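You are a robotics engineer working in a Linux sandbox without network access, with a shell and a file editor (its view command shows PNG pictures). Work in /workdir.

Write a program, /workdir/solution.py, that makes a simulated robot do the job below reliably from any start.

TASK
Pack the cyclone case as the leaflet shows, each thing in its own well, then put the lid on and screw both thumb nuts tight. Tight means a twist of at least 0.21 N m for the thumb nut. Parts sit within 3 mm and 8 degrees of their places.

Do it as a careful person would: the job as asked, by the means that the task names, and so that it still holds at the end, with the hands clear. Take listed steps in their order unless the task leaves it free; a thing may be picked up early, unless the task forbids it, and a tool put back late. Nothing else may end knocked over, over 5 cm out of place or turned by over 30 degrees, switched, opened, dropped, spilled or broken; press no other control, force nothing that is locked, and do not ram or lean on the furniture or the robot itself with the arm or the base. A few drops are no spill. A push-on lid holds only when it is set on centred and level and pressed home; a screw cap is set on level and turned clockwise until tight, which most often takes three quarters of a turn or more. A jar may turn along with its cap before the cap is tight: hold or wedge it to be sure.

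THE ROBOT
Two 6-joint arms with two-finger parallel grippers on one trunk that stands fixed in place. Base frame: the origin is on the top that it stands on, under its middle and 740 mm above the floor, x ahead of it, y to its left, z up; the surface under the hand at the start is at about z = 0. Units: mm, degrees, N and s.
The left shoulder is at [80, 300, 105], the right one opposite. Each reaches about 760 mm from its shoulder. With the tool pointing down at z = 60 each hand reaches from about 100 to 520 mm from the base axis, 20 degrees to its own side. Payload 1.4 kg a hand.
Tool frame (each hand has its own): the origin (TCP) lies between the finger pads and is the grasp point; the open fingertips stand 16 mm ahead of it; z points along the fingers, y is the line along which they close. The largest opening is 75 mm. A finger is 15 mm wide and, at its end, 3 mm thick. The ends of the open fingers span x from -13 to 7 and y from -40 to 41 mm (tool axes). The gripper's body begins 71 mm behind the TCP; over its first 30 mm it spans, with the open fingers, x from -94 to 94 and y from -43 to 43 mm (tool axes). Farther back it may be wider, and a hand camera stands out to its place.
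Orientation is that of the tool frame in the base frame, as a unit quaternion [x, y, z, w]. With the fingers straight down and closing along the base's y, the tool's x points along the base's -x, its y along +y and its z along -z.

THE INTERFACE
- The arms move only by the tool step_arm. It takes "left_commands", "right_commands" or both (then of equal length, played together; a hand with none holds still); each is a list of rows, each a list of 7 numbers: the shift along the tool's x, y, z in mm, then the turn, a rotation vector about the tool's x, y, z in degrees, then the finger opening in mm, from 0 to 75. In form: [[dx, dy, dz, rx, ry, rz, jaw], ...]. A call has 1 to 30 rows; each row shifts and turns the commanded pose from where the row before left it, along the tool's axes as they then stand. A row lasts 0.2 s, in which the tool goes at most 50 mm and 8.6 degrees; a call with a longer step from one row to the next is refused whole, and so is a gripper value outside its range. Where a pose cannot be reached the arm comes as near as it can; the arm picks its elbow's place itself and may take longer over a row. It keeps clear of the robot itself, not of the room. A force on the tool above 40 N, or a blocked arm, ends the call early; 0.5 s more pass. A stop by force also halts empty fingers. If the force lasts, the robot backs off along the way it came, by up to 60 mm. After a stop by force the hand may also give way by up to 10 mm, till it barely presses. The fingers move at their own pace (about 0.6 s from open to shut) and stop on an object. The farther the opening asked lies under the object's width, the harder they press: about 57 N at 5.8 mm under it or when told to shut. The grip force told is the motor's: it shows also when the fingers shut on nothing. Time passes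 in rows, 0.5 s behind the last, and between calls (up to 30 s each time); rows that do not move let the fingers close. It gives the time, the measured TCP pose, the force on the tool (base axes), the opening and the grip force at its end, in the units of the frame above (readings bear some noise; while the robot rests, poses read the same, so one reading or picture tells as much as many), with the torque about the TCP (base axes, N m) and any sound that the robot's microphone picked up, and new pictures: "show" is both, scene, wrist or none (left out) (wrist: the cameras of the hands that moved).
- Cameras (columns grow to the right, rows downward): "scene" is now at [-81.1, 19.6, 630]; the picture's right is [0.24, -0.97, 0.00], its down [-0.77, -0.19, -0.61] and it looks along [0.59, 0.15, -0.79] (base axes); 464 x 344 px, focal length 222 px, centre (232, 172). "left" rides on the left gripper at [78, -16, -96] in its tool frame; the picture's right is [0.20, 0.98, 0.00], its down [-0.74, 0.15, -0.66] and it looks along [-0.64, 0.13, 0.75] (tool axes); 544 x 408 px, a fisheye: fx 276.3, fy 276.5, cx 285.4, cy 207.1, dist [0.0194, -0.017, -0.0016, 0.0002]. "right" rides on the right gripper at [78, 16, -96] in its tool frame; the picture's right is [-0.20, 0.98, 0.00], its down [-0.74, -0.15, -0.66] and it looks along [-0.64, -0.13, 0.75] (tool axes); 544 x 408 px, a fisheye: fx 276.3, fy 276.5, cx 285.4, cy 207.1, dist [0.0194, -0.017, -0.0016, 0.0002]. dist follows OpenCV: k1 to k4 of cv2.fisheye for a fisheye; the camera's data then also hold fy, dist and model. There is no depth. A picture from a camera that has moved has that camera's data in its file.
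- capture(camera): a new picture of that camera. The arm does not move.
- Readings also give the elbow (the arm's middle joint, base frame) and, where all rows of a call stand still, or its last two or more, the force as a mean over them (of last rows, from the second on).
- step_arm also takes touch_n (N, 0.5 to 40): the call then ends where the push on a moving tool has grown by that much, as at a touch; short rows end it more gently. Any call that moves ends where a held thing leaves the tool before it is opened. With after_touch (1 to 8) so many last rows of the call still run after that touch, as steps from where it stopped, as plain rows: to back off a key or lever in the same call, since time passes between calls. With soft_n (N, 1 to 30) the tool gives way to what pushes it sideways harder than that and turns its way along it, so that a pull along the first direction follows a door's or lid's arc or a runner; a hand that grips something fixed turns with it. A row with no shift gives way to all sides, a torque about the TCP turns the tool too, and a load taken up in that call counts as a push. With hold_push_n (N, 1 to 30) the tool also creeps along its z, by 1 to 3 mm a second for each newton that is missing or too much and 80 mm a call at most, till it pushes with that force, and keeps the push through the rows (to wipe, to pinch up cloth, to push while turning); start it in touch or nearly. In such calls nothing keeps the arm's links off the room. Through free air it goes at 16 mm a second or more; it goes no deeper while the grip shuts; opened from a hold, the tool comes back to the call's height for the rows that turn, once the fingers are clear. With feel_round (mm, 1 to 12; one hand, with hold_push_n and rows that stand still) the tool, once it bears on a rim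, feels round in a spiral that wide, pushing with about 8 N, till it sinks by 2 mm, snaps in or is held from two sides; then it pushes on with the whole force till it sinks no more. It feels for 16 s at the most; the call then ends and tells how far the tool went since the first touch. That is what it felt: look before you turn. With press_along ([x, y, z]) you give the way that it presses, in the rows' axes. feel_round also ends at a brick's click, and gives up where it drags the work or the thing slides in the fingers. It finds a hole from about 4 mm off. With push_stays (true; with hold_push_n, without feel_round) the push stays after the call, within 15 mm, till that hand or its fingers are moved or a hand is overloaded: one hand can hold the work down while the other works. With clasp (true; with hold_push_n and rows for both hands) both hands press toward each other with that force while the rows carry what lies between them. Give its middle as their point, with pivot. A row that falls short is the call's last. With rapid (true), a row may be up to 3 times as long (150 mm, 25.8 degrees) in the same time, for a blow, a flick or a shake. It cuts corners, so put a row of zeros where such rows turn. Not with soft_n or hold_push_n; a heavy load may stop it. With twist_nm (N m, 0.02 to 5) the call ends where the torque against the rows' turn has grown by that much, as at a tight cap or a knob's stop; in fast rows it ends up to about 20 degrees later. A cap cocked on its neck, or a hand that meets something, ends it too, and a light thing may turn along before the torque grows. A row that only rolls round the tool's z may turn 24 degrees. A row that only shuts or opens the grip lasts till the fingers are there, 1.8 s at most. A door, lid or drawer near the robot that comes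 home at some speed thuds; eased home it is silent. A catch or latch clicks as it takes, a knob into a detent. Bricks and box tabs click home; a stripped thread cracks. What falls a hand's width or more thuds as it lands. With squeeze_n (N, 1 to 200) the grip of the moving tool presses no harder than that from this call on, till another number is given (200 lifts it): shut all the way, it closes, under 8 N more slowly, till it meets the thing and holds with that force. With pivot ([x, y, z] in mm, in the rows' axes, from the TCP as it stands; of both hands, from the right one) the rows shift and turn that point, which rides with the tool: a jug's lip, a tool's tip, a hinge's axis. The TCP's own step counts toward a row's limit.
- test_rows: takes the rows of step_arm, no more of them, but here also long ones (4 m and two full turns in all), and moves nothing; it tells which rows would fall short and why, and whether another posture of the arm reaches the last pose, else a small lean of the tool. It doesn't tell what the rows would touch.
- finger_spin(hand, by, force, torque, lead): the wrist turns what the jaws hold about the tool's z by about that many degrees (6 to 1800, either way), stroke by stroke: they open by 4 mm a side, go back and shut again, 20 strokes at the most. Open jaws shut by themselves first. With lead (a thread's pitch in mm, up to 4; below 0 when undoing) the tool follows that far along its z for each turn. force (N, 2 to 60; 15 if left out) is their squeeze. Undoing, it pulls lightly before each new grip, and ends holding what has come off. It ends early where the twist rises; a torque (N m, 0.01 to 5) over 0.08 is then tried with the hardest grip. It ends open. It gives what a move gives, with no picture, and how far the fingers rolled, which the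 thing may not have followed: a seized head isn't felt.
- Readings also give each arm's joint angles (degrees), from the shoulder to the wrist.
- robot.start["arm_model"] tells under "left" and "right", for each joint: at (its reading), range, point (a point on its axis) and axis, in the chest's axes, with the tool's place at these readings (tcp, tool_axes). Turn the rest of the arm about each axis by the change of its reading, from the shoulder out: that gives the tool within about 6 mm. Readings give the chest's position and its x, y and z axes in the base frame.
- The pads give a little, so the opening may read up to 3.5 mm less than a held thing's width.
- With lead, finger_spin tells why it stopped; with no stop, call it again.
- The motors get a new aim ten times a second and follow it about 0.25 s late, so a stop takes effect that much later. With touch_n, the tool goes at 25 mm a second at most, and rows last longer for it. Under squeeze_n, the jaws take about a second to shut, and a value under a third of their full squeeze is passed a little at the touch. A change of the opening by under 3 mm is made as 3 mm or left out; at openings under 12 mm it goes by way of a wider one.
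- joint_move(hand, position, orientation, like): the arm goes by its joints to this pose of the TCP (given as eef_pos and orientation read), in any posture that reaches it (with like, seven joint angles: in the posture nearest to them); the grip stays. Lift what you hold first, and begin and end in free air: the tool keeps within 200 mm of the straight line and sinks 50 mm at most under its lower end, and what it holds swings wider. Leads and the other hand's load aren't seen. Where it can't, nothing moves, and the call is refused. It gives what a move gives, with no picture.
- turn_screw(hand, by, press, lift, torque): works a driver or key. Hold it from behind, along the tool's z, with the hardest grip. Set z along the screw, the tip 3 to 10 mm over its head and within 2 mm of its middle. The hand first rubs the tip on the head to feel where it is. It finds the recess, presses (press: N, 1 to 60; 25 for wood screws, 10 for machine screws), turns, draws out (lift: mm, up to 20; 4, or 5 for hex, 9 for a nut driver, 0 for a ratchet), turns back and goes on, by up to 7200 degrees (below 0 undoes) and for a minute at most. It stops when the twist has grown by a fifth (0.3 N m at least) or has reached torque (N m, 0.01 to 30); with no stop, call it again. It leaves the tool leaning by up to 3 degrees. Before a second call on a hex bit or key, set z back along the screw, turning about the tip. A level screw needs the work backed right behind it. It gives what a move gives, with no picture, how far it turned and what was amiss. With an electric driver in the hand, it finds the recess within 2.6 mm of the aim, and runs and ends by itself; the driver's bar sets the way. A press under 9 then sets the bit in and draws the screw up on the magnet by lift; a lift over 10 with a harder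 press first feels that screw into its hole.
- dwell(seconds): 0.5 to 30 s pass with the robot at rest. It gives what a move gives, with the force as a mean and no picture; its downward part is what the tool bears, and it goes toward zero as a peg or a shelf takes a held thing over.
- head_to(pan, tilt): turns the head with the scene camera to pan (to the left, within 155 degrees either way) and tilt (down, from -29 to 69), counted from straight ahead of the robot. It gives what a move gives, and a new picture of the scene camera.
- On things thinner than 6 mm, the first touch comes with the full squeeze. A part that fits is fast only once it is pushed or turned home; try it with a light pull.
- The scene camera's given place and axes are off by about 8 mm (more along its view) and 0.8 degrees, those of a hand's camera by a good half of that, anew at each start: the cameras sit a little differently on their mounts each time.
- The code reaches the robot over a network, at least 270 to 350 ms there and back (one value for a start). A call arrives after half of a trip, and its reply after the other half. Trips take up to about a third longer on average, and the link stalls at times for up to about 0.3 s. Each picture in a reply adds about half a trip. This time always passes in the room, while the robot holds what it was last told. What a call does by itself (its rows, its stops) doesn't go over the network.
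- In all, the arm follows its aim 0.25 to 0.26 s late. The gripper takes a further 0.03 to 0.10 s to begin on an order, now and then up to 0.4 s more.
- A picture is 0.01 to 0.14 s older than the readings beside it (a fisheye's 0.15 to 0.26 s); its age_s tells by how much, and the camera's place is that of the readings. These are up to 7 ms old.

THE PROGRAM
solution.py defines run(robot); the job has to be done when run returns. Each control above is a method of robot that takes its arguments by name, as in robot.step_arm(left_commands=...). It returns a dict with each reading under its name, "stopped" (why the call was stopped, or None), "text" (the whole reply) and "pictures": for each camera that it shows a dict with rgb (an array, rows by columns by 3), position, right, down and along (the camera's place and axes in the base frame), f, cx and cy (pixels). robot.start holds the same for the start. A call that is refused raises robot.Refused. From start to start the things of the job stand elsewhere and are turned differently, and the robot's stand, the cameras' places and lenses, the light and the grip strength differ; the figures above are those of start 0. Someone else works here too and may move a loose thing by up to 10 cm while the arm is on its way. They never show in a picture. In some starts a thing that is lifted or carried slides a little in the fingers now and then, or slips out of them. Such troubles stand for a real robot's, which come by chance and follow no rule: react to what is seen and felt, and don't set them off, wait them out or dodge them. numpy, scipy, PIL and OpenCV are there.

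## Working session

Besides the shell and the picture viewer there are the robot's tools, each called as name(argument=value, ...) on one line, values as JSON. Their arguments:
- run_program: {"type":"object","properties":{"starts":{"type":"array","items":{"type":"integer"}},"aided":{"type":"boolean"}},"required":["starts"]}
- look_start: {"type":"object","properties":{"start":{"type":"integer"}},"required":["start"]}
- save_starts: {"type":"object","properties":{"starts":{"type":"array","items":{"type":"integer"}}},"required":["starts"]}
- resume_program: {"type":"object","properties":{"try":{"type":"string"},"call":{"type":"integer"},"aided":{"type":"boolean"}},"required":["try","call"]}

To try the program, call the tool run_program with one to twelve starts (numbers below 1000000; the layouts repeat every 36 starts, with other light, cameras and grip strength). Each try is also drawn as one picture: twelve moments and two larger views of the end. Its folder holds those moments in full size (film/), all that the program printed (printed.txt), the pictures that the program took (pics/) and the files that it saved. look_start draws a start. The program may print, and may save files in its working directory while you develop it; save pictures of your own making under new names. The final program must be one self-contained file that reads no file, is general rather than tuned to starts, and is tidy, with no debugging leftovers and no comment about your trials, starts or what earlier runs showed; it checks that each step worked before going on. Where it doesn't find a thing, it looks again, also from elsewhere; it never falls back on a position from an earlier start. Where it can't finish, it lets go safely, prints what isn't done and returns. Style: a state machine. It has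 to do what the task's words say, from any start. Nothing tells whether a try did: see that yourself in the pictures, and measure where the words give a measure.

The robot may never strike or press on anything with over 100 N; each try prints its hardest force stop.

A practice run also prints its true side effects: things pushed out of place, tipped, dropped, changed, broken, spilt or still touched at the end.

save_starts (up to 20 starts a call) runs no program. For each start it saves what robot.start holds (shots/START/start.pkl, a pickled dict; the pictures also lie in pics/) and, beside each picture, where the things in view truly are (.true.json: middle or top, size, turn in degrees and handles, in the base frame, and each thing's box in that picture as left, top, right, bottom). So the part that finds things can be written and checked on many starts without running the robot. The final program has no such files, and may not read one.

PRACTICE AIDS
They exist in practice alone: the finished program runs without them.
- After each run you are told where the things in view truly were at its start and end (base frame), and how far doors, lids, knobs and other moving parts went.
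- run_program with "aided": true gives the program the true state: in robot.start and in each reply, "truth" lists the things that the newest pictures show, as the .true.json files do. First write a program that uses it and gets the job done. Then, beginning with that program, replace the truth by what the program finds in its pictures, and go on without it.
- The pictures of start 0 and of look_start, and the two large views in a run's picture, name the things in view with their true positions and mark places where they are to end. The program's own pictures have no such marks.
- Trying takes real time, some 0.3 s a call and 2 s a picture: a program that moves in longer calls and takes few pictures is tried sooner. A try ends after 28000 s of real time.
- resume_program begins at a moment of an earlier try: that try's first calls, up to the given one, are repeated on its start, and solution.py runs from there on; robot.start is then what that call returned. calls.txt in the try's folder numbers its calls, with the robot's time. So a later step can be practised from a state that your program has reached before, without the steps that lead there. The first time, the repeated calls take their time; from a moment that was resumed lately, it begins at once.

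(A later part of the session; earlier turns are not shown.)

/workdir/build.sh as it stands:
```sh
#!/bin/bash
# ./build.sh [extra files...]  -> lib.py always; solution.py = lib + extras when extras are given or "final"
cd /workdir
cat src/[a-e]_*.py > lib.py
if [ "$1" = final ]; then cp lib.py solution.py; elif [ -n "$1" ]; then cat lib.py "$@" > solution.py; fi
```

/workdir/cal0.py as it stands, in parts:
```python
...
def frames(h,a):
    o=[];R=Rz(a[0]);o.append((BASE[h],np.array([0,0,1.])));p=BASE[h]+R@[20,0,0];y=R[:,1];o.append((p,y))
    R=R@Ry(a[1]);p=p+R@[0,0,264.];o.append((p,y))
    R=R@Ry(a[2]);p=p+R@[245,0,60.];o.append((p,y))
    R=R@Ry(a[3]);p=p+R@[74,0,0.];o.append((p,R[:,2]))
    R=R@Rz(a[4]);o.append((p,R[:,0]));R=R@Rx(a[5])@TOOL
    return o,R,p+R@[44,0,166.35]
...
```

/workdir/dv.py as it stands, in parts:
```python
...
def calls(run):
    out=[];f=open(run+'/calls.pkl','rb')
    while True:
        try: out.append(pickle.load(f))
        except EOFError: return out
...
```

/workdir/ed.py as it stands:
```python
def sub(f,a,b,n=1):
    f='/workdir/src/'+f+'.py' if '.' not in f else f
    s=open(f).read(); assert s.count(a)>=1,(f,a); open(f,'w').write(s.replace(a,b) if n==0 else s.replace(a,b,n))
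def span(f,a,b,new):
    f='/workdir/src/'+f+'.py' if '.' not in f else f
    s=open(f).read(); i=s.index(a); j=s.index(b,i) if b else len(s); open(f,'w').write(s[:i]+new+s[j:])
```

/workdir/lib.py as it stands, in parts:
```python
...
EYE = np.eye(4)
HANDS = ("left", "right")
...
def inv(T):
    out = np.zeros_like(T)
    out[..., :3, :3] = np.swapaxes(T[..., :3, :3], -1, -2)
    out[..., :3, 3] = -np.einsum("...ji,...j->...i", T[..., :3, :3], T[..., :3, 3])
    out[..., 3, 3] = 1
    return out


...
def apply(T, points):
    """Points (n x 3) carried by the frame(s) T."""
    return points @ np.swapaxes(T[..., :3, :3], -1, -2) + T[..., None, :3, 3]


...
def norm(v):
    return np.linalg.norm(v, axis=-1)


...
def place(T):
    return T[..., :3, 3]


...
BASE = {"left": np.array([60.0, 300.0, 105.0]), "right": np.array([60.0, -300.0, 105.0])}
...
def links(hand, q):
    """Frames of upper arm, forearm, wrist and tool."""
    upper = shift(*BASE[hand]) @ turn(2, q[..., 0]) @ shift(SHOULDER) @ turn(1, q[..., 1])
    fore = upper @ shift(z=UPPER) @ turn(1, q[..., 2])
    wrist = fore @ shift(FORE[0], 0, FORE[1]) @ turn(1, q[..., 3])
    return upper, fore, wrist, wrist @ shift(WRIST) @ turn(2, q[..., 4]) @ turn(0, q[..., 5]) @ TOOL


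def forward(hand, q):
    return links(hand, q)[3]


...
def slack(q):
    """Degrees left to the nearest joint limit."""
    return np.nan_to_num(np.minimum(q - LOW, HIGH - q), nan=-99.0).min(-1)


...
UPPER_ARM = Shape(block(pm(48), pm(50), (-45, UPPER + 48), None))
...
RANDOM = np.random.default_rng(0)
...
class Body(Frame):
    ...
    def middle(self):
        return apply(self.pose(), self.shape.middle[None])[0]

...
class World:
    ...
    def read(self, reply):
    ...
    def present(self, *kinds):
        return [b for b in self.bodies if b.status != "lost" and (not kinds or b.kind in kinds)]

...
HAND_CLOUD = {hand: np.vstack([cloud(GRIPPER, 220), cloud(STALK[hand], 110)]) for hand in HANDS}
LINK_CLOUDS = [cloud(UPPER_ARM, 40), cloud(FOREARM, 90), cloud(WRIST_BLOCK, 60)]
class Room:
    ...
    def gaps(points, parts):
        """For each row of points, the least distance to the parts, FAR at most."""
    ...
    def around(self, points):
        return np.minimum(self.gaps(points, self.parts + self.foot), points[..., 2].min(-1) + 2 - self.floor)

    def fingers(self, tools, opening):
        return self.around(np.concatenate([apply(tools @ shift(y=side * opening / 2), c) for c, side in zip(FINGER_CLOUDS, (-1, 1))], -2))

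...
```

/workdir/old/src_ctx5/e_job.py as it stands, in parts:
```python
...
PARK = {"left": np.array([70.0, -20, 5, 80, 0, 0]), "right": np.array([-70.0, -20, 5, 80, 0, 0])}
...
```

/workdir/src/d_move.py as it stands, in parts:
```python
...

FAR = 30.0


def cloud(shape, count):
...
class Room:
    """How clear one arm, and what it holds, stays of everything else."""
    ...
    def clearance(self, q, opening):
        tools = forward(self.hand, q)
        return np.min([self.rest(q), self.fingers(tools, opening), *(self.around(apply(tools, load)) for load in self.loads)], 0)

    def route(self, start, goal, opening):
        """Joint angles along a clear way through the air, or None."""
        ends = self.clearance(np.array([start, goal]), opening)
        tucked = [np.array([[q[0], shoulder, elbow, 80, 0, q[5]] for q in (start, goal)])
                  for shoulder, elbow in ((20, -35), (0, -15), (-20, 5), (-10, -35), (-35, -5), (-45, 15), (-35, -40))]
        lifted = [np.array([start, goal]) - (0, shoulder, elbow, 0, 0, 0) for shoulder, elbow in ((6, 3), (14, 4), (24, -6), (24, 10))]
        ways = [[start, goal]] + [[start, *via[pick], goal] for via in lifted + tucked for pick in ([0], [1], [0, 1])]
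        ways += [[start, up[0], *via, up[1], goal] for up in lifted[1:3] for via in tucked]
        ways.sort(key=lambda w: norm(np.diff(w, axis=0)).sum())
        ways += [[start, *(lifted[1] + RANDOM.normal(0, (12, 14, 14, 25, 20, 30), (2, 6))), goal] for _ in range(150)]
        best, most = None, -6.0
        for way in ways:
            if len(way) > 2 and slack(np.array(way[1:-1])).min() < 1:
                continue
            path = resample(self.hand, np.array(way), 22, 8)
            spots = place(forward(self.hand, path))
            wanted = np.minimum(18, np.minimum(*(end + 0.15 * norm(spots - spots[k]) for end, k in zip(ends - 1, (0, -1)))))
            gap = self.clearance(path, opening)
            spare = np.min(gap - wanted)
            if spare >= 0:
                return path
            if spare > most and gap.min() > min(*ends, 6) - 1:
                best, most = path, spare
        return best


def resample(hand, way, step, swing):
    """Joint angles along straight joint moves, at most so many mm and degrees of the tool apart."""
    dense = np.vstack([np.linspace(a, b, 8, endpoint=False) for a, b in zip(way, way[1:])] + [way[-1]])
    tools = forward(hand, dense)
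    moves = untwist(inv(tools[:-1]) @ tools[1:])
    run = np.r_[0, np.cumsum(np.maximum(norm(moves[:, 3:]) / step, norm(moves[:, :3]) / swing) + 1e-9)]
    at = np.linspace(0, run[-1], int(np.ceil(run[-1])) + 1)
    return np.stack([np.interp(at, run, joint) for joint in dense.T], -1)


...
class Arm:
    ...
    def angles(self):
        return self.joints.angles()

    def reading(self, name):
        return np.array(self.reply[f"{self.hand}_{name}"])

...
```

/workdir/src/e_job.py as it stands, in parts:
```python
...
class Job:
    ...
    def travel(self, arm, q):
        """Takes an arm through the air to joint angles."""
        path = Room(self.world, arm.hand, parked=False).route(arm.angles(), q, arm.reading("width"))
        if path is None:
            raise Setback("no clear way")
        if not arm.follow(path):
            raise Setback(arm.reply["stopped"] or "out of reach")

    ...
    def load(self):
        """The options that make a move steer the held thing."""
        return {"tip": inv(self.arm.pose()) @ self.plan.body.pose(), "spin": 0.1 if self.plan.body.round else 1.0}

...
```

```bash
cd /workdir && cat rp.py dev.py x11.py; cat spy.py | head -60; ls runs/031_start31 | head -30; grep SETBACK runs/031_start31/log.txt | cut -c1-160 | head -8
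```

```text
"""python rp.py RUN first last [show,...]: feeds the recorded replies first+1..last to the checkpointed world (current code)."""
import os,sys
os.environ['OPENBLAS_NUM_THREADS']='1'
exec(open('/workdir/lib.py').read()+open('/workdir/spy.py').read()+open('/workdir/dev.py').read())
import glob,dv
def log(*a): print(*a)
def recorded(run):
    C=dv.calls(run);files=sorted(glob.glob(run+'/pics/*.png'),key=lambda f:int(os.path.basename(f).split('_')[0]));q={c:[f for f in files if f.endswith(c+'.png')] for c in('left','right','scene')}
    for n,k,r in C:
        for c,p in r['pictures'].items(): p['file']=q[c].pop(0)
    return C
def with_rgb(r):
    for p in r['pictures'].values(): p['rgb']=cv2.imread(p['file'])[...,::-1]
    return r
class Out(Exception): pass
class Tape(Spy):
    class Refused(Exception): pass
    def __init__(s,run,n,last):
        s.C=recorded(run);s.base=int(open(run+'/base.txt').read()) if os.path.exists(run+'/base.txt') else 0
        s.n=n;s.end=last;s.torques=[];s.twisted=None;s.start=s.last=with_rgb(s.C[n-s.base][2]);s.truth=s.last.get('truth')
    def __getattr__(s,name):
        def call(**k):
            while True:
                s.n+=1
                if s.n>s.end or s.n-s.base>=len(s.C): raise Out
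                n,kk,r=s.C[s.n-s.base]
                if 'show' in k and 'show' not in kk: s.job.world.read(r);continue
                if 'show' in kk and 'show' not in k: s.n-=1;r=s.last
                break
            s.last=with_rgb(r);s.truth=r.get('truth');return r
        return call
def replay(run,first,last,show=(),scale=2,hook=None):
    ck=sorted(glob.glob(run+'/ck_%04d_*'%first),key=os.path.getmtime)[0] if first else None
    rb=Tape(run,first,last);job=load(ck,rb) if ck else Dev(rb);rb.job=job;ims=[];globals()['dump']=lambda *a:None
    plain=World.observe
    def observe(w,name,pic,*a,**k):
        v=plain(w,name,pic,*a,**k)
        if rb.n in show: ims.append(dv.overlay(w,name,v,scale,pic['rgb']))
        if hook: hook(job,rb.n,name,v)
        return v
    World.observe=observe
    try: job.run()
    except Out: pass
    World.observe=plain
    if ims: dv.save('o',dv.mosaic(ims,2 if scale>1 else 4))
    return job
if __name__=='__main__' and len(sys.argv)>3 and sys.argv[0]=='rp.py':
    replay(glob.glob('runs/'+sys.argv[1]+'*')[0],int(sys.argv[2]),int(sys.argv[3]),eval(sys.argv[4]+',') if len(sys.argv)>4 else (),int(sys.argv[5]) if len(sys.argv)>5 else 2)
import sys, types, os, io, json
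STOP_AT = RESUME = None; DROP = {}
def _pid(o):
    if isinstance(o, Shape):
        for k, v in SHAPES.items():
            if v is o: return ('shape', k)
        for k, v in enumerate(FINGERS):
            if v is o: return ('finger', k)
    if isinstance(o, Spy): return ('robot', 0)
    if isinstance(o, type) and globals().get(o.__name__) is o and o.__module__ == __name__: return ('class', o.__name__)
def dump(job, path):
    with open(path, 'wb') as f:
        p = pickle.Pickler(f, 2); p.persistent_id = _pid
        def red(o): return (getattr, (o.__self__, o.__func__.__name__))
        p.dispatch_table = {types.MethodType: red}
        d = dict(job.__dict__); d['state'] = job.state.__name__; p.dump(d)
class OldStation(Station):
    def __new__(c, *a): return Station(*a) if len(a) == 8 else Station(*a[:4], a[4] - 20, *a[4:])
def load(path, robot):
    u = pickle.Unpickler(open(path, 'rb'))
    u.persistent_load = lambda k: {'shape': SHAPES.get, 'finger': lambda i: FINGERS[i], 'robot': lambda _: robot, 'class': lambda n: OldStation if n == 'Station' else globals().get(n)}[k[0]](k[1])
    job = Dev.__new__(Dev); job.__dict__.update(u.load()); job.state = getattr(job, job.state)
    for b in job.world.bodies: b.__dict__.setdefault('strayed', False)
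    return job
def F(v, n=1): return '[' + ' '.join('%.*f' % (n, x) for x in np.ravel(v)) + ']'
class Dev(Job):
    def say(s, *a): log('[%d %.0f]' % (s.robot.n, s.robot.last['t'] if hasattr(s.robot, 'last') else 0), *a)
    def true(s, b):
        c = [t for t in s.robot.truth or [] if NAME.get(t['name']) == b.kind]
        return min(c, key=lambda t: norm(np.array(t['centre']) - b.middle())) if c else None
    def cmp(s, b):
        c = s.true(s.world.case)
        if c: s.C = tpose(c)
        t = s.true(b); f = b.fit; o = '%s %s ' % (b.kind, b.status) + ('fit %.1f %.0f/%d ' % (f.gain / f.area, f.support, f.marks) if f else 'unseen ')
        if not t or not hasattr(s, 'C'): return o
        e = apply(inv(s.world.case.pose()), b.middle()[None])[0]; tt = apply(inv(s.C), np.array([t['centre']]))[0]
        return o + 'err %s tilt %.0f/%s' % (F(e - tt), between(b.pose()[:3, 2], Z), t['tilt'])
    def look(s, kinds=()):
        t = time.process_time(); before = set(s.world.present()); v = super().look(kinds); now = set(s.world.present())
        s.say('   look', s.cmp(s.plan.body) if s.plan and s.state.__name__ not in ('survey', 'inspect') else '', *['+' + b.kind + F(b.middle(), 0) for b in now - before], *['-' + b.kind for b in before - now])
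        return v
    def lower(s, height, *a, **k):
        r = super().lower(height, *a, **k)
        if s.plan.seat: s.say('   lower %.0f foot' % height, F(s.foot()), 'tilt %.1f' % between(s.plan.body.pose()[:3, 2], Z), 'F', F(s.arm.reading('contact_force'), 0))
        return r
    def plunge(s, high, low, *a, **k):
        arm = s.arm; drive = arm.drive; tip = k.get('tip', EYE); trace = []
        def spy(aims, **o):
            r = drive(aims, **o); trace.append(arm.miss(high, tip)); return r
        arm.drive = spy
        try: super().plunge(high, low, *a, **k)
        finally: del arm.drive
        s.say('   plunge', s.state.__name__, s.plan.body.kind, *[F(t[2:]) for t in trace[:-1]], '->', F(arm.miss(low, tip)[2:]), 'F', F(arm.reading('contact_force'), 0))
    def shut(s, *a):
        super().shut(*a); s.robot.torques = []
    def tighten(s):
        r = super().tighten(); t = s.true(s.plan.body); s.say('   torques', s.robot.torques, t and t['yaw']); return r
    def grip(s):
        s.say('   at', F(s.arm.miss(s.plan.body.pose() @ s.station.hold)[3:]) if not s.plan.body.round else '')
        return super().grip()
    def lift(s):
        b = s.plan.body; how = DROP.pop(b.kind, None)
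        if not how: return super().lift()
        arm = s.arm; T = arm.pose(); up = shift(z=25 if b.kind != 'nut' else 30) @ T
        for a in (how, -how):
            tilted = about(place(up), twist(np.r_[b.pose()[:3, abs(a) - 1] * np.sign(a) * 52, 0, 0, 0])) @ up
            q, spare = reachable(s.world, arm.hand, tilted[None])
            if spare[0] > 1 and Room(s.world, arm.hand).rest(q)[0] > 0: break
        else: DROP[b.kind] = how; return super().lift()
        s.move(up, tilted); s.say('DROP', b.kind); arm.set_jaw(70); arm.straight(shift(z=50) @ arm.pose()); arm.set_jaw(0); raise Setback('dropped on purpose')
    def step(s):
        name = s.state.__name__
        if name not in ('survey', 'grip', 'sink', 'lift', 'screw'): dump(s, 'ck_%04d_%s.pkl' % (s.robot.n, name))
        t = time.process_time(); n = sum(s.setbacks.values())
        try: s.state = s.state()
        except (Setback, s.robot.Refused) as e:
            s.say('SETBACK', name, repr(e)[:200]); s.setbacks[s.plan and s.plan.body] += 1; s.state = s.recover
        p = s.plan; more = ''
        if name == 'choose' and p and s.state == s.approach:
            more = '%s %s cost %.0f lean %.0f open %.0f at %s -> %s' % (p.body.kind, p.pick.hand, p.cost, between((p.pick.pose @ p.pick.hold)[:3, 2], -Z), p.pick.opening, F(p.body.middle(), 0), p.seat[1:3] if p.seat else 'table' + F(place(p.goal), 0))
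        if name == 'survey' and s.state == s.choose: more = ' | '.join(s.cmp(b) for b in s.world.present() if s.true(b) and 0)
        if name == 'screw': more = '%s %s %s' % (F(p.stroke, 0), s.robot.twisted, s.true(p.body) and [s.true(p.body)[k] for k in ('foot_top_z', 'yaw')])
        if name == 'grip': more = s.arm.reading('width')
        s.say(name, '>', s.state and s.state.__name__, more, 'cpu %.0f' % (time.process_time() - t))
        if STOP_AT and STOP_AT(s): s.state = None
def run(robot):
    rb = Spy(robot)
    try:
        ck = RESUME and robot.start['t'] > 1 and __import__('glob').glob('/workdir/runs/%s*/ck_%04d_%s.pkl' % RESUME)[0]
        if ck:
            job = load(ck, rb); rb.n = int(os.path.basename(ck)[3:7]); open('base.txt', 'w').write(str(rb.n))
        else: job = Dev(rb)
        job.run()
        print('packed', len(job.packed), 'tight', dict(job.turned).values(), 'setbacks', sum(job.setbacks.values()), 'calls', rb.n)
    except Exception: log(traceback.format_exc()); print(traceback.format_exc()[-600:])
STOP_AT=lambda j: j.robot.n>1500 or sum(j.setbacks.values())>26


# ---- dev only
import pickle, time, traceback
np.set_printoptions(precision=2, suppress=True, linewidth=170)
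NAME = {'cyclone case': 'case', 'large battery': 'battery', 'tablet tube': 'tube', 'antiseptic flask': 'flask', 'pocket radio': 'radio', 'pocket torch': 'torch', 'flat sardine tin': 'tin', 'storm candle': 'candle', 'storm matchbox': 'matchbox', 'bandage roll': 'bandage', 'orange lid': 'lid', 'thumb nut': 'nut'}
def tpose(t): return shift(t['centre'][0], t['centre'][1], t['foot_top_z'][0]) @ turn(2, t['yaw'])
class Spy:
    def __init__(s, robot):
        s.rb = robot; s.start = robot.start; s.Refused = robot.Refused; s.f = open('calls.pkl', 'wb'); s.n = 0; s.keep('start', {}, robot.start); s.truth = robot.start.get('truth'); s.last = robot.start; s.torques = []; s.twisted = None
    def keep(s, name, k, r):
        r = dict(r); r['pictures'] = {c: {a: b for a, b in p.items() if a != 'rgb'} for c, p in r.get('pictures', {}).items()}
        pickle.dump((name, k, r), s.f); s.f.flush()
    def __getattr__(s, name):
        def call(**k):
            r = getattr(s.rb, name)(**k); s.n += 1; s.keep(name, k, r); s.truth = r.get('truth'); s.last = r
            h = 'left' if 'left_commands' in k else 'right'
            if 'twist_nm' in k: s.twisted = r[h + '_moment'], r[h + '_contact_force'], bool(r['stopped'])
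            if len(k.get(h + '_commands', ())) == 3: s.torques.append(r[h + '_moment'][2])
            if r.get('sound') or 'sound' in r['text']: log('      SOUND', r.get('sound'), [l for l in r['text'].split('\n') if 'sound' in l])
            return r
        return call
LOG = None
def log(*a):
    global LOG
    LOG = LOG or open('log.txt', 'w'); print(*a, file=LOG, flush=True)
calls.pkl
calls.txt
ck_0000_calibrate.pkl
ck_0000_find_case.pkl
ck_0012_recover.pkl
ck_0015_choose.pkl
ck_0017_recover.pkl
ck_0020_choose.pkl
ck_0022_recover.pkl
ck_0025_choose.pkl
ck_0027_recover.pkl
ck_0030_choose.pkl
ck_0032_recover.pkl
ck_0035_choose.pkl
ck_0037_recover.pkl
ck_0040_choose.pkl
ck_0040_recover.pkl
ck_0043_choose.pkl
ck_0043_recover.pkl
ck_0046_choose.pkl
ck_0046_recover.pkl
ck_0049_choose.pkl
ck_0049_recover.pkl
ck_0052_choose.pkl
ck_0052_recover.pkl
ck_0055_choose.pkl
ck_0055_recover.pkl
ck_0058_choose.pkl
film
film.png
[12 36] SETBACK survey Setback('no clear way')
[17 50] SETBACK survey Setback('no clear way')
[22 67] SETBACK survey Setback('no clear way')
[27 81] SETBACK survey Setback('no clear way')
[32 91] SETBACK survey Setback('no clear way')
[37 101] SETBACK survey Setback('no clear way')
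[40 108] SETBACK survey Setback('no clear way')
[43 113] SETBACK choose Setback('no clear way')
```

```bash
cd /workdir && cat ed.py && cp -r src old/src_ctx9 && python - <<'E'
from ed import *
span('src/d_move.py','    def route(self, start, goal, opening):','def resample(', '''    def route(self, start, goal, opening, leeway=6.0):
        """Joint angles along a way through the air that lacks so many mm of the wanted clearance at most, or None."""
        ends = self.clearance(np.array([start, goal]), opening)
        tucked = [np.array([[q[0], shoulder, elbow, 80, 0, q[5]] for q in (start, goal)])
                  for shoulder, elbow in ((20, -35), (0, -15), (-20, 5), (-10, -35), (-35, -5), (-45, 15), (-35, -40))]
        lifted = [np.array([start, goal]) - (0, shoulder, elbow, 0, 0, 0) for shoulder, elbow in ((6, 3), (14, 4), (24, -6), (24, 10))]
        ways = [[start, goal]] + [[start, *via[pick], goal] for via in lifted + tucked for pick in ([0], [1], [0, 1])]
        ways += [[start, up[0], *via, up[1], goal] for up in lifted[1:3] for via in tucked]
        ways.sort(key=lambda w: norm(np.diff(w, axis=0)).sum())
        ways += [[start, *(lifted[1] + RANDOM.normal(0, DETOUR, (2, 6))), goal] for _ in range(150)]
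        best, vias, most = None, lifted[1], -np.inf
        for way in ways + [None] * 300:
            way = way or [start, *(vias + RANDOM.normal(0, DETOUR * RANDOM.uniform(0.1, 0.6), vias.shape)), goal]
            if len(way) > 2 and slack(np.array(way[1:-1])).min() < 1:
                continue
            path = resample(self.hand, np.array(way), 22, 8)
            spots = place(forward(self.hand, path))
            wanted = np.minimum(18, np.minimum(*(end + 0.15 * norm(spots - spots[k]) for end, k in zip(ends - 1, (0, -1)))))
            gap = self.clearance(path, opening)
            spare = np.min(gap - wanted)
            if spare >= 0:
                return path
            if spare > most:
                vias, most = np.array(way[1:-1]) if len(way) > 2 else np.linspace(start, goal, 4)[1:3], spare
                best = path if spare > -leeway and gap.min() > min(*ends, 6) - 1 else best
        return best


''')
sub('src/d_move.py','FAR = 30.0\n','FAR = 30.0\nDETOUR = np.array([12, 14, 14, 25, 20, 30])\n')
sub('src/e_job.py','route(arm.angles(), q, arm.reading("width"))','route(arm.angles(), q, arm.reading("width"), 13)')
E
grep -n "def resample" src/d_move.py; ./build.sh; cat > t31.py <<'E'
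import sys;sys.argv=['x'];exec(open('rp.py').read())
for ck in ['ck_0012_recover','ck_0017_recover','ck_0040_recover','ck_0043_choose']:
    job=load('runs/031_start31/%s.pkl'%ck,None)
    for hand in HANDS:
        arm=job.arms[hand]
        if norm(arm.angles()-PARK[hand])<20: continue
        t=time.time();room=Room(job.world,hand,parked=False);p=room.route(arm.angles(),PARK[hand],75,13)
        print(ck,hand,arm.angles(),job.world.floor,None if p is None else (len(p),room.clearance(p,75).round(0)),time.time()-t)
E
python t31.py
```

```text
def sub(f,a,b,n=1):
    f='/workdir/src/'+f+'.py' if '.' not in f else f
    s=open(f).read(); assert s.count(a)>=1,(f,a); open(f,'w').write(s.replace(a,b) if n==0 else s.replace(a,b,n))
def span(f,a,b,new):
    f='/workdir/src/'+f+'.py' if '.' not in f else f
    s=open(f).read(); i=s.index(a); j=s.index(b,i) if b else len(s); open(f,'w').write(s[:i]+new+s[j:])
94:def resample(hand, way, step, swing):
ck_0012_recover right [35.26 15.03 -3.02 83.33 27.95 50.14] 85.0 (52, array([19., 12., 12., 12., 18., 22., 22., 22., 22., 22., 22., 22., 22., 22., 22., 22., 22., 22., 22., 22., 22., 22., 22., 22., 22., 22., 22., 22., 22., 22., 22., 22.,
       22., 22., 22., 22., 22., 22., 22., 22., 22., 22., 22., 22., 22., 22., 22., 22., 22., 22., 22., 22.])) 2.175940990447998
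ck_0017_recover right [ 24.01  20.91 -12.79  67.05  17.84 102.84] 85.0 (81, array([22., 22., 22., 22., 22., 22., 22., 21., 18., 16., 14., 11.,  9.,  9., 12., 10.,  8., 11., 14., 18., 22., 22., 22., 22., 22., 22., 22., 22., 22., 22., 22., 22.,
       22., 22., 22., 22., 22., 22., 22., 22., 20., 19., 19., 19., 19., 20., 22., 22., 22., 22., 22., 22., 22., 22., 22., 22., 22., 22., 22., 22., 20., 16., 13., 13.,
       14., 18., 22., 22., 22., 22., 22., 22., 22., 22., 22., 22., 22., 22., 22., 21., 20.])) 1.4225318431854248
ck_0040_recover right [ 24.3   27.67 -19.38  82.61  30.62  16.12] 85.0 (33, array([22., 22., 21., 17., 11., 11., 11., 12., 18., 18., 18., 18., 18., 18., 18., 18., 18., 18., 18., 18., 19., 19., 19., 19., 22., 22., 22., 22., 22., 22., 20., 18.,
       19.])) 1.804335594177246
ck_0043_choose right [ 24.26  27.65 -19.4   82.63  30.8   15.66] 85.0 (62, array([22., 22., 22., 22., 22., 20., 18., 16., 14., 12.,  9.,  9., 11., 10., 10., 10., 10., 11., 13., 15., 17., 19., 21., 22., 22., 22., 22., 22., 22., 22., 22., 22.,
       22., 22., 22., 22., 22., 22., 22., 22., 22., 22., 22., 22., 22., 22., 22., 21., 20., 19., 19., 20., 21., 22., 22., 22., 22., 22., 22., 22., 20., 19.])) 2.635026216506958
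```

```bash
cd /workdir && cat > t31.py <<'E'
import sys;sys.argv=['x'];exec(open('rp.py').read())
for ck in ['ck_0012_recover','ck_0017_recover','ck_0040_recover','ck_0043_choose']:
    job=load('runs/031_start31/%s.pkl'%ck,None)
    hand='right';arm=job.arms[hand]
    room=Room(job.world,hand,parked=False);p=room.route(arm.angles(),PARK[hand],75,13)
    g=room.clearance(p,75);k=g.argmin();q=p[k:k+1]
    *frames,tools=links(hand,q);h=apply(tools,HAND_CLOUD[hand]);a=np.concatenate([apply(f,c) for f,c in zip(frames,LINK_CLOUDS)],-2)
    print(ck,len(p),g.min(),q,place(tools),'hand',room.around(h)-2,'arm',room.gaps(a,room.parts)-8,'other',room.gaps(np.concatenate([h,a],-2),room.other_arm)-5,'self',room.gaps(apply(inv(frames[0]),h),[(UPPER_ARM,EYE)])+10,'fingers',room.fingers(tools,75))
    print('   ',[(i,round(float(room.gaps(np.concatenate([h,a],-2),[pt])[0]))) for i,pt in enumerate(room.parts) if room.gaps(np.concatenate([h,a],-2),[pt])[0]<29],len(room.parts),[b.kind for b in job.world.present()], job.arms['left'].angles())
print(PARK)
E
python t31.py; sed -n 1,135p src/b_model.py
```

```text
ck_0012_recover 52 11.822145888956598 [[37.11  5.93  5.18 75.9  26.71 51.31]] [[221.74 -45.41 170.95]] hand [28.] arm [11.82] other [25.] self [40.] fingers [30.]
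    [(13, 20)] 20 ['case', 'leaflet', 'candle', 'battery', 'candle', 'flask', 'tube', 'radio', 'torch', 'tin', 'battery', 'matchbox', 'battery', 'bandage', 'battery', 'candle', 'nut', 'tin'] [ 69.52 -20.01   4.3   80.25   0.31   0.11]
ck_0017_recover 81 8.352707465528582 [[ 37.74 -10.16  -3.32  59.54  19.72  85.58]] [[273.2  -11.8  322.55]] hand [28.] arm [8.35] other [25.] self [40.] fingers [30.]
    [(13, 16)] 21 ['case', 'leaflet', 'candle', 'battery', 'candle', 'flask', 'tube', 'radio', 'torch', 'tin', 'battery', 'matchbox', 'battery', 'bandage', 'battery', 'candle', 'nut', 'tin', 'nut'] [ 69.36 -20.07   4.26  80.2    0.3   -0.05]
ck_0040_recover 33 10.807220359282887 [[35.06  4.36 -6.62 72.83 19.98  7.35]] [[284.06 -66.83 207.92]] hand [28.] arm [10.81] other [25.] self [40.] fingers [30.]
    [(13, 19)] 22 ['case', 'leaflet', 'candle', 'battery', 'candle', 'flask', 'tube', 'radio', 'torch', 'tin', 'battery', 'matchbox', 'battery', 'bandage', 'battery', 'candle', 'nut', 'tin', 'nut', 'lid'] [ 69.3  -20.35   4.28  80.27   0.32  -0.08]
ck_0043_choose 62 9.329669910196394 [[ 35.27   2.15 -27.45  75.72  35.37  20.61]] [[259.91 -25.2  346.84]] hand [28.] arm [9.33] other [25.] self [40.] fingers [30.]
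    [(13, 17)] 22 ['case', 'leaflet', 'candle', 'battery', 'candle', 'flask', 'tube', 'radio', 'torch', 'tin', 'battery', 'matchbox', 'battery', 'bandage', 'battery', 'candle', 'nut', 'tin', 'nut', 'lid'] [ 69.28 -20.41   4.32  80.23   0.37  -0.09]
{'left': array([ 70., -20.,   5.,  80.,   0.,   0.]), 'right': array([-70., -20.,   5.,  80.,   0.,   0.])}
# ---------------------------------------------------------------- shapes

PAINT = {name: i for i, name in enumerate(COLOURS)}
TABLE, UNKNOWN = PAINT["table"], len(PAINT)


class Solid:
    """The convex hull of some points; paints maps a face's direction to another paint."""

    def __init__(self, points, paint, paints=(), bulky=True):
        self.points, self.bulky = np.asarray(points, float), bulky
        hull = ConvexHull(self.points)
        planes, face = np.unique(hull.equations.round(4) + 0.0, axis=0, return_inverse=True)
        self.normal, self.offset = planes[:, :3], planes[:, 3]
        self.paint = np.full(len(planes), PAINT.get(paint, UNKNOWN))
        for direction, other in paints:
            self.paint[self.normal @ direction > 0.95] = PAINT[other]
        edges = np.array([[*np.delete(corners, k), face[i], face[j]]
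                          for i, corners in enumerate(hull.simplices)
                          for k, j in enumerate(hull.neighbors[i]) if face[i] < face[j]])
        self.ends, self.sides = self.points[edges[:, :2]], edges[:, 2:]
        self.sharp = between(*self.normal[self.sides.T]) > 40
        self.triangles, self.face = self.points[hull.simplices], face
        self.middle = (self.points.min(0) + self.points.max(0)) / 2
        self.radius = norm(self.points - self.middle).max()

    def moved(self, T):
        other = copy(self)
        other.points, other.ends, other.triangles = (apply(T, a) for a in (self.points, self.ends, self.triangles))
        other.middle, other.normal = apply(T, self.middle[None])[0], self.normal @ T[:3, :3].T
        other.offset = self.offset - other.normal @ place(T)
        return other

    def hit(self, origin, rays):
        """Distance along each ray (inf for a miss) and the face that it meets."""
        slope = rays @ self.normal.T
        slope[slope == 0] = 1e-9
        t = -(self.normal @ origin + self.offset) / slope
        enter = np.where(slope < 0, t, -np.inf)
        face, near = enter.argmax(1), enter.max(1)
        return np.where((near > 0) & (near <= np.where(slope > 0, t, np.inf).min(1)), near, np.inf), face

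    def distance(self, points):
        """A lower bound of the points' distance from the solid; below zero inside."""
        return (points @ self.normal.T + self.offset).max(-1)


def block(x, y, z, paint, paints=(), bulky=True):
    return Solid([(a, b, c) for a in x for b in y for c in z], paint, paints, bulky)


def lathe(profile, paint, at=np.eye(4), top=None, sides=24, bulky=True):
    """A solid turned about z from (height, radius) pairs."""
    a = (np.arange(sides) + 0.5) * 2 * np.pi / sides
    grow = 2 / (1 + np.cos(np.pi / sides))
    points = np.array([(grow * r * np.cos(t), grow * r * np.sin(t), z) for z, r in profile for t in a])
    return Solid(apply(at, points), paint, [(at[:3, 2], top)] if top else [], bulky)


def rounded(half_x, half_y, height, radius, bevel, paint):
    """A standing block whose edges along y are rounded, and the others bevelled."""
    a = np.radians(np.arange(0, 91, 22.5))
    return Solid([(sx * (half_x - radius + (radius - cut) * np.cos(t)), sy * (half_y - bevel + cut),
                   height / 2 + sz * (height / 2 - radius + (radius - cut) * np.sin(t)))
                  for sx in (-1, 1) for sy in (-1, 1) for sz in (-1, 1) for cut in (0, bevel) for t in a], paint)


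def pm(half, middle=0.0):
    return middle - half, middle + half


def rays_near(middle, radius, origin, rays):
    """Indices of the rays that pass through a sphere."""
    to = middle - origin
    gap = to @ to - radius ** 2
    return np.flatnonzero(rays @ to > np.sqrt(gap)) if gap > 0 else np.arange(len(rays))


class Shape:
    """Solids in one frame, with samples of their painted surface."""

    def __init__(self, *solids):
        self.solids = solids
        self.corners = np.vstack([s.points for s in solids])
        self.low, self.high = self.corners.min(0), self.corners.max(0)
        self.middle = (self.low + self.high) / 2
        self.radius = norm(self.corners - self.middle).max()
        self.box = np.stack(np.meshgrid(*zip(self.low, self.high)), -1).reshape(-1, 3)
        self.skins = {}

    def lowest(self, pose):
        return apply(pose, self.corners)[:, 2].min()

    def skin(self, count):
        """About so many surface samples: points, normals, paints and the area of each."""
        if count not in self.skins:
            triangles = np.vstack([s.triangles for s in self.solids])
            normal = np.vstack([s.normal[s.face] for s in self.solids])
            paint = np.concatenate([s.paint[s.face] for s in self.solids])
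            area = norm(np.cross(triangles[:, 1] - triangles[:, 0], triangles[:, 2] - triangles[:, 0])) / 2
            i = np.arange(count) + 0.5
            k = np.searchsorted(np.cumsum(area), i * area.sum() / count)
            u, v = np.sqrt(i * 0.7548777 % 1), i * 0.5698403 % 1
            points = np.einsum("nk,nkj->nj", np.c_[1 - u, u * v, u * (1 - v)], triangles[k])
            bare = np.min([s.distance(points + 0.03 * normal[k]) for s in self.solids], 0) > 0
            self.skins[count] = points[bare], normal[k][bare], paint[k][bare], area.sum() / count
        return self.skins[count]

    def hit(self, origin, rays):
        depth, paint = np.full(len(rays), np.inf), np.full(len(rays), UNKNOWN)
        for solid in self.solids:
            i = rays_near(solid.middle, solid.radius, origin, rays)
            if len(i):
                t, face = solid.hit(origin, rays[i])
                nearer = t < depth[i]
                depth[i[nearer]], paint[i[nearer]] = t[nearer], solid.paint[face[nearer]]
        return depth, paint

    def distance(self, points):
        return np.min([s.distance(points) for s in self.solids if s.bulky], 0)

    def outline(self, eye, spacing):
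        """Points and directions on the edges that may show from the eye, spaced by an angle."""
        ends = []
        for s in self.solids:
            front = (s.normal @ eye + s.offset > 0)[s.sides]
            shown = (front[:, 0] != front[:, 1]) | (s.sharp & front[:, 0])
            ends.append(s.ends[shown & (s.paint[s.sides[:, 0]] != UNKNOWN)])
        a, b = np.vstack(ends).transpose(1, 0, 2)
        run = np.r_[0, np.cumsum(np.radians(between(a - eye, b - eye)))]
        at = np.arange(spacing / 2, run[-1], spacing)
        k = np.searchsorted(run, at) - 1
        return a[k] + (b - a)[k] * ((at - run[k]) / np.diff(run)[k])[:, None], unit(b - a)[k]
```

```bash
cd /workdir && python - <<'E'
from ed import *
sub('src/d_move.py','''            if spare > most:
                vias, most = np.array(way[1:-1]) if len(way) > 2 else np.linspace(start, goal, 4)[1:3], spare
''','''            if spare - len(path) / 10 > most:
                vias, most = np.array(way[1:-1]) if len(way) > 2 else np.linspace(start, goal, 4)[1:3], spare - len(path) / 10
''')
E
./build.sh; cat >> t31.py <<'E'
print([(b.kind,b.middle().round(0)) for b in job.world.present('bandage')], BASE)
E
python t31.py; grep -n "UPPER_ARM\|FOREARM\|^FOOT\|^POLE\|^BASE\|^PARK" src/*.py | head -20
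```

```text
ck_0012_recover 33 10.858806600590533 [[37.85 -8.16  8.4  80.92 29.85 61.63]] [[176.3  -62.25 225.48]] hand [28.] arm [10.86] other [25.] self [40.] fingers [30.]
    [(13, 19)] 20 ['case', 'leaflet', 'candle', 'battery', 'candle', 'flask', 'tube', 'radio', 'torch', 'tin', 'battery', 'matchbox', 'battery', 'bandage', 'battery', 'candle', 'nut', 'tin'] [ 69.52 -20.01   4.3   80.25   0.31   0.11]
ck_0017_recover 62 10.429419806994325 [[35.31 -1.24 -5.37 53.15 22.78 86.53]] [[320.51  13.06 302.19]] hand [28.] arm [10.43] other [25.] self [40.] fingers [30.]
    [(13, 18)] 21 ['case', 'leaflet', 'candle', 'battery', 'candle', 'flask', 'tube', 'radio', 'torch', 'tin', 'battery', 'matchbox', 'battery', 'bandage', 'battery', 'candle', 'nut', 'tin', 'nut'] [ 69.36 -20.07   4.26  80.2    0.3   -0.05]
ck_0040_recover 38 10.018391986849089 [[ 39.21 -12.66  -1.34  60.86  18.37  54.32]] [[251.4  -32.4  301.53]] hand [28.] arm [10.02] other [25.] self [40.] fingers [30.]
    [(13, 18)] 22 ['case', 'leaflet', 'candle', 'battery', 'candle', 'flask', 'tube', 'radio', 'torch', 'tin', 'battery', 'matchbox', 'battery', 'bandage', 'battery', 'candle', 'nut', 'tin', 'nut', 'lid'] [ 69.3  -20.35   4.28  80.27   0.32  -0.08]
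ck_0043_choose 31 10.562470514390718 [[38.12 -1.46 -4.54 76.59 15.13  6.18]] [[256.13 -85.1  219.59]] hand [28.] arm [10.56] other [25.] self [40.] fingers [30.]
    [(13, 19)] 22 ['case', 'leaflet', 'candle', 'battery', 'candle', 'flask', 'tube', 'radio', 'torch', 'tin', 'battery', 'matchbox', 'battery', 'bandage', 'battery', 'candle', 'nut', 'tin', 'nut', 'lid'] [ 69.28 -20.41   4.32  80.23   0.37  -0.09]
{'left': array([ 70., -20.,   5.,  80.,   0.,   0.]), 'right': array([-70., -20.,   5.,  80.,   0.,   0.])}
[('bandage', array([ 140., -248.,   26.]))] {'left': array([ 60., 300., 105.]), 'right': array([  60., -300.,  105.])}
src/a_geom.py:102:BASE = {"left": np.array([60.0, 300.0, 105.0]), "right": np.array([60.0, -300.0, 105.0])}
src/a_geom.py:107:PARK = {"left": np.array([70.0, -20, 5, 80, 0, 0]), "right": np.array([-70.0, -20, 5, 80, 0, 0])}
src/b_zkit.py:122:UPPER_ARM = Shape(block(pm(48), pm(50), (-45, UPPER + 48), None))
src/b_zkit.py:123:FOREARM = Shape(Solid([(x, y, z) for x, zs in ((-48, (-48, 85)), (60, (-10, 100)), (290, (15, 105)))
src/b_zkit.py:126:FOOT = Shape(block(pm(42), pm(105), (0, 12), None), lathe([(0, 52), (130, 60)], None, sides=8))
src/b_zkit.py:127:POLE_FOOT = Shape(lathe([(0, 55), (45, 55)], None, sides=12))
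src/b_zkit.py:128:POLE = Shape(*POLE_FOOT.solids, lathe([(0, 28), (560, 28)], None, sides=8))
src/c_vision.py:480:        return [(UPPER_ARM, upper), (FOREARM, fore), (WRIST_BLOCK, wrist), (GRIPPER, tool), (STALK[hand], tool)]
src/d_move.py:18:LINK_CLOUDS = [cloud(UPPER_ARM, 40), cloud(FOREARM, 90), cloud(WRIST_BLOCK, 60)]
src/d_move.py:60:                       self.gaps(apply(inv(frames[0]), hand), [(UPPER_ARM, EYE)]) + 10], 0)
```

```bash
cd /workdir && python - <<'E'
import pickle,dv
for run,ks in (('runs/031_start25',(57,58,59,131,132,144,145)),('runs/031_start26',(408,409))):
    C=dv.calls(run)
    for k in ks:
        n,kk,r=C[k]
        print(run,k,n,[ (a,len(b) if hasattr(b,'__len__') else b) for a,b in kk.items()], r['stopped'])
        print('   ',' | '.join(l for l in r['text'].split('\n') if 'reach' in l or 'clear' in l or 'limit' in l)[:500])
E
grep -n -B8 "SETBACK" runs/031_start25/log.txt | cut -c1-200 | head -60
```

```text
runs/031_start25 57 step_arm [('right_commands', 6)] None
    
runs/031_start25 58 step_arm [('right_commands', 6)] None
    
runs/031_start25 59 step_arm [('right_commands', 6)] None
    right hand out of reach, approached as far as the arm can: row 5 (row 5: the arm would meet the robot's body; short by 6.0 mm and 0.0 degrees)
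runs/031_start25 131 step_arm [('right_commands', 6)] None
    
runs/031_start25 132 step_arm [('right_commands', 6)] None
    right hand out of reach, approached as far as the arm can: row 3 (row 3: the arm would meet the robot's body; short by 8.0 mm and 0.0 degrees)
runs/031_start25 144 step_arm [('right_commands', 6)] None
    
runs/031_start25 145 step_arm [('right_commands', 6)] None
    right hand out of reach, approached as far as the arm can: row 3 (row 3: the arm would meet the robot's body; short by 7.0 mm and 0.0 degrees)
runs/031_start26 408 step_arm [('left_commands', 3)] None
    left hand out of reach, approached as far as the arm can: row 1 (row 1: the arm would meet the robot's body; short by 8.0 mm and 1.0 degrees)
runs/031_start26 409 step_arm [('left_commands', 3)] None
    left hand out of reach, approached as far as the arm can: row 1 (row 1: the arm would meet the robot's body; short by 10.0 mm and 1.0 degrees)
38-[48 129]    lower 13 foot [-0.0 0.5 12.8] tilt 0.1 F [6 -4 2]
39-[48 129] sink > release  cpu 0
40-[51 134]    look battery loose fit 2.2 61/72 err [-0.6 -0.3 -1.4] tilt 1/0
41-[51 134] release > choose  cpu 0
42-[51 134] choose > approach battery right cost 7 lean 15 open 55 at [62 -155 29] -> (20, 71) cpu 3
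43-[54 147]    look battery loose fit 1.8 74/88 err [-0.3 0.1 -1.8] tilt 0/0
44-[56 151]    look battery loose fit 1.8 83/96 err [-0.2 0.1 -1.8] tilt 0/0
45-[59 157]    plunge approach battery [0.2 -0.8 1.4 1.8] [0.1 -0.8 0.8 -0.1] -> [0.1 -0.3 -0.7 -8.9] F [-0 -0 2]
46:[61 159] SETBACK approach Setback('out of reach')
--
99-[122 293] survey > survey  cpu 1
100-[124 298]    look 
101-[124 298] survey > survey  cpu 1
102-[124 298] survey > choose  cpu 0
103-[124 298] choose > approach battery right cost 15 lean 25 open 55 at [63 -156 29] -> (-24, 71) cpu 1
104-[128 314]    look battery loose fit 1.7 74/82 err [-0.0 0.1 -1.7] tilt 0/0
105-[130 317]    look battery loose fit 1.4 92/104 err [0.0 0.1 -1.7] tilt 0/0
106-[132 320]    plunge approach battery [0.1 -0.9 -0.7 0.5] -> [-0.1 -0.1 -0.8 -22.7] F [-2 0 0]
107:[134 322] SETBACK approach Setback('out of reach')
108-[134 322] approach > recover  cpu 0
109-[138 327]    look battery loose fit 1.7 79/89 err [0.0 0.1 -1.7] tilt 0/0
110-[138 327] recover > choose  cpu 0
111-[138 327] choose > approach battery right cost 21 lean 30 open 55 at [63 -156 29] -> (-24, 71) cpu 1
112-[140 331]    look battery loose fit 1.4 73/83 err [0.0 0.1 -1.7] tilt 0/0
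113-[142 334]    look battery loose fit 1.1 88/98 err [0.0 0.1 -1.7] tilt 0/0
114-[145 340]    plunge approach battery [-0.1 1.7 -0.9 -0.1] [-0.3 -0.6 -0.0 1.2] -> [-0.0 -1.2 -0.4 -22.4] F [-0 0 2]
115:[147 342] SETBACK approach Setback('out of reach')
--
312-[393 856]    plunge fit candle [-4.1 2.2 1.3 -0.2] [-4.4 0.7 0.2 1.3] [-4.4 -1.0 -0.2 0.7] -> [-5.1 0.8 0.3 -1.1] F [-0 -1 2]
313-[393 856] fit > sink  cpu 0
314-[394 857]    lower 13 foot [1.1 -1.0 14.2] tilt 0.4 F [-0 -2 2]
315-[394 857] sink > release  cpu 0
316-[397 861]    look candle loose fit 2.7 15/16 err [-0.2 0.6 -0.8] tilt 1/0
317-[397 861] release > choose  cpu 0
318-[397 861] choose > approach bandage right cost 5 lean 0 open 58 at [292 -93 26] -> (102, -71) cpu 1
319-[400 871]    look bandage loose fit 2.8 25/67 err [-0.5 -0.3 -0.8] tilt 0/0
320:[400 871] SETBACK approach Setback("the bandage doesn't show clearly")
--
349-[439 950]    look bandage loose fit 2.6 54/95 err [-0.5 -0.1 -0.8] tilt 0/0
350-[440 953] approach > choose  cpu 1
351-[440 953] choose > survey  cpu 0
352-[442 956]    look 
353-[442 956] survey > survey  cpu 1
354-[442 956] survey > choose  cpu 0
355-[442 956] choose > approach bandage right cost 12 lean 5 open 58 at [236 -17 26] -> (102, -71) cpu 1
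356-[445 968]    look bandage loose fit 2.8 22/72 err [-0.5 -0.3 -0.8] tilt 0/0
357:[445 968] SETBACK approach Setback("the bandage doesn't show clearly")
--
442-[592 1377] screw > screw [-210 -20] ([0.11, 0.26, 0.09], [5.4, -5.3, 3.7], False) None cpu 0
443-[597 1394] screw > tighten [-210 -20] ([-0.26, 0.13, -0.07], [0.9, 0.0, 0.5], True) None cpu 0
444-[614 1425]    look nut loose fit 3.1 42/55 
445-[614 1425]    torques [0.12, 0.28, 0.38, 0.33, 0.37, 0.37, 0.43, 0.43, 0.49, 0.52] None
446-[614 1425] tighten > choose  cpu 0
447-[614 1425] choose > approach nut right cost 30 lean 10 open 54 at [443 -37 10] -> table[120 -100 0] cpu 2
448-[618 1442]    look nut loose fit 1.7 28/34 
449-[620 1445]    look nut loose unseen 
450:[620 1445] SETBACK approach Setback("the nut doesn't show clearly")
451-[620 1445] approach > recover  cpu 0
452-[624 1450]    look nut loose fit 1.5 26/32 
453-[624 1450] recover > choose  cpu 0
```

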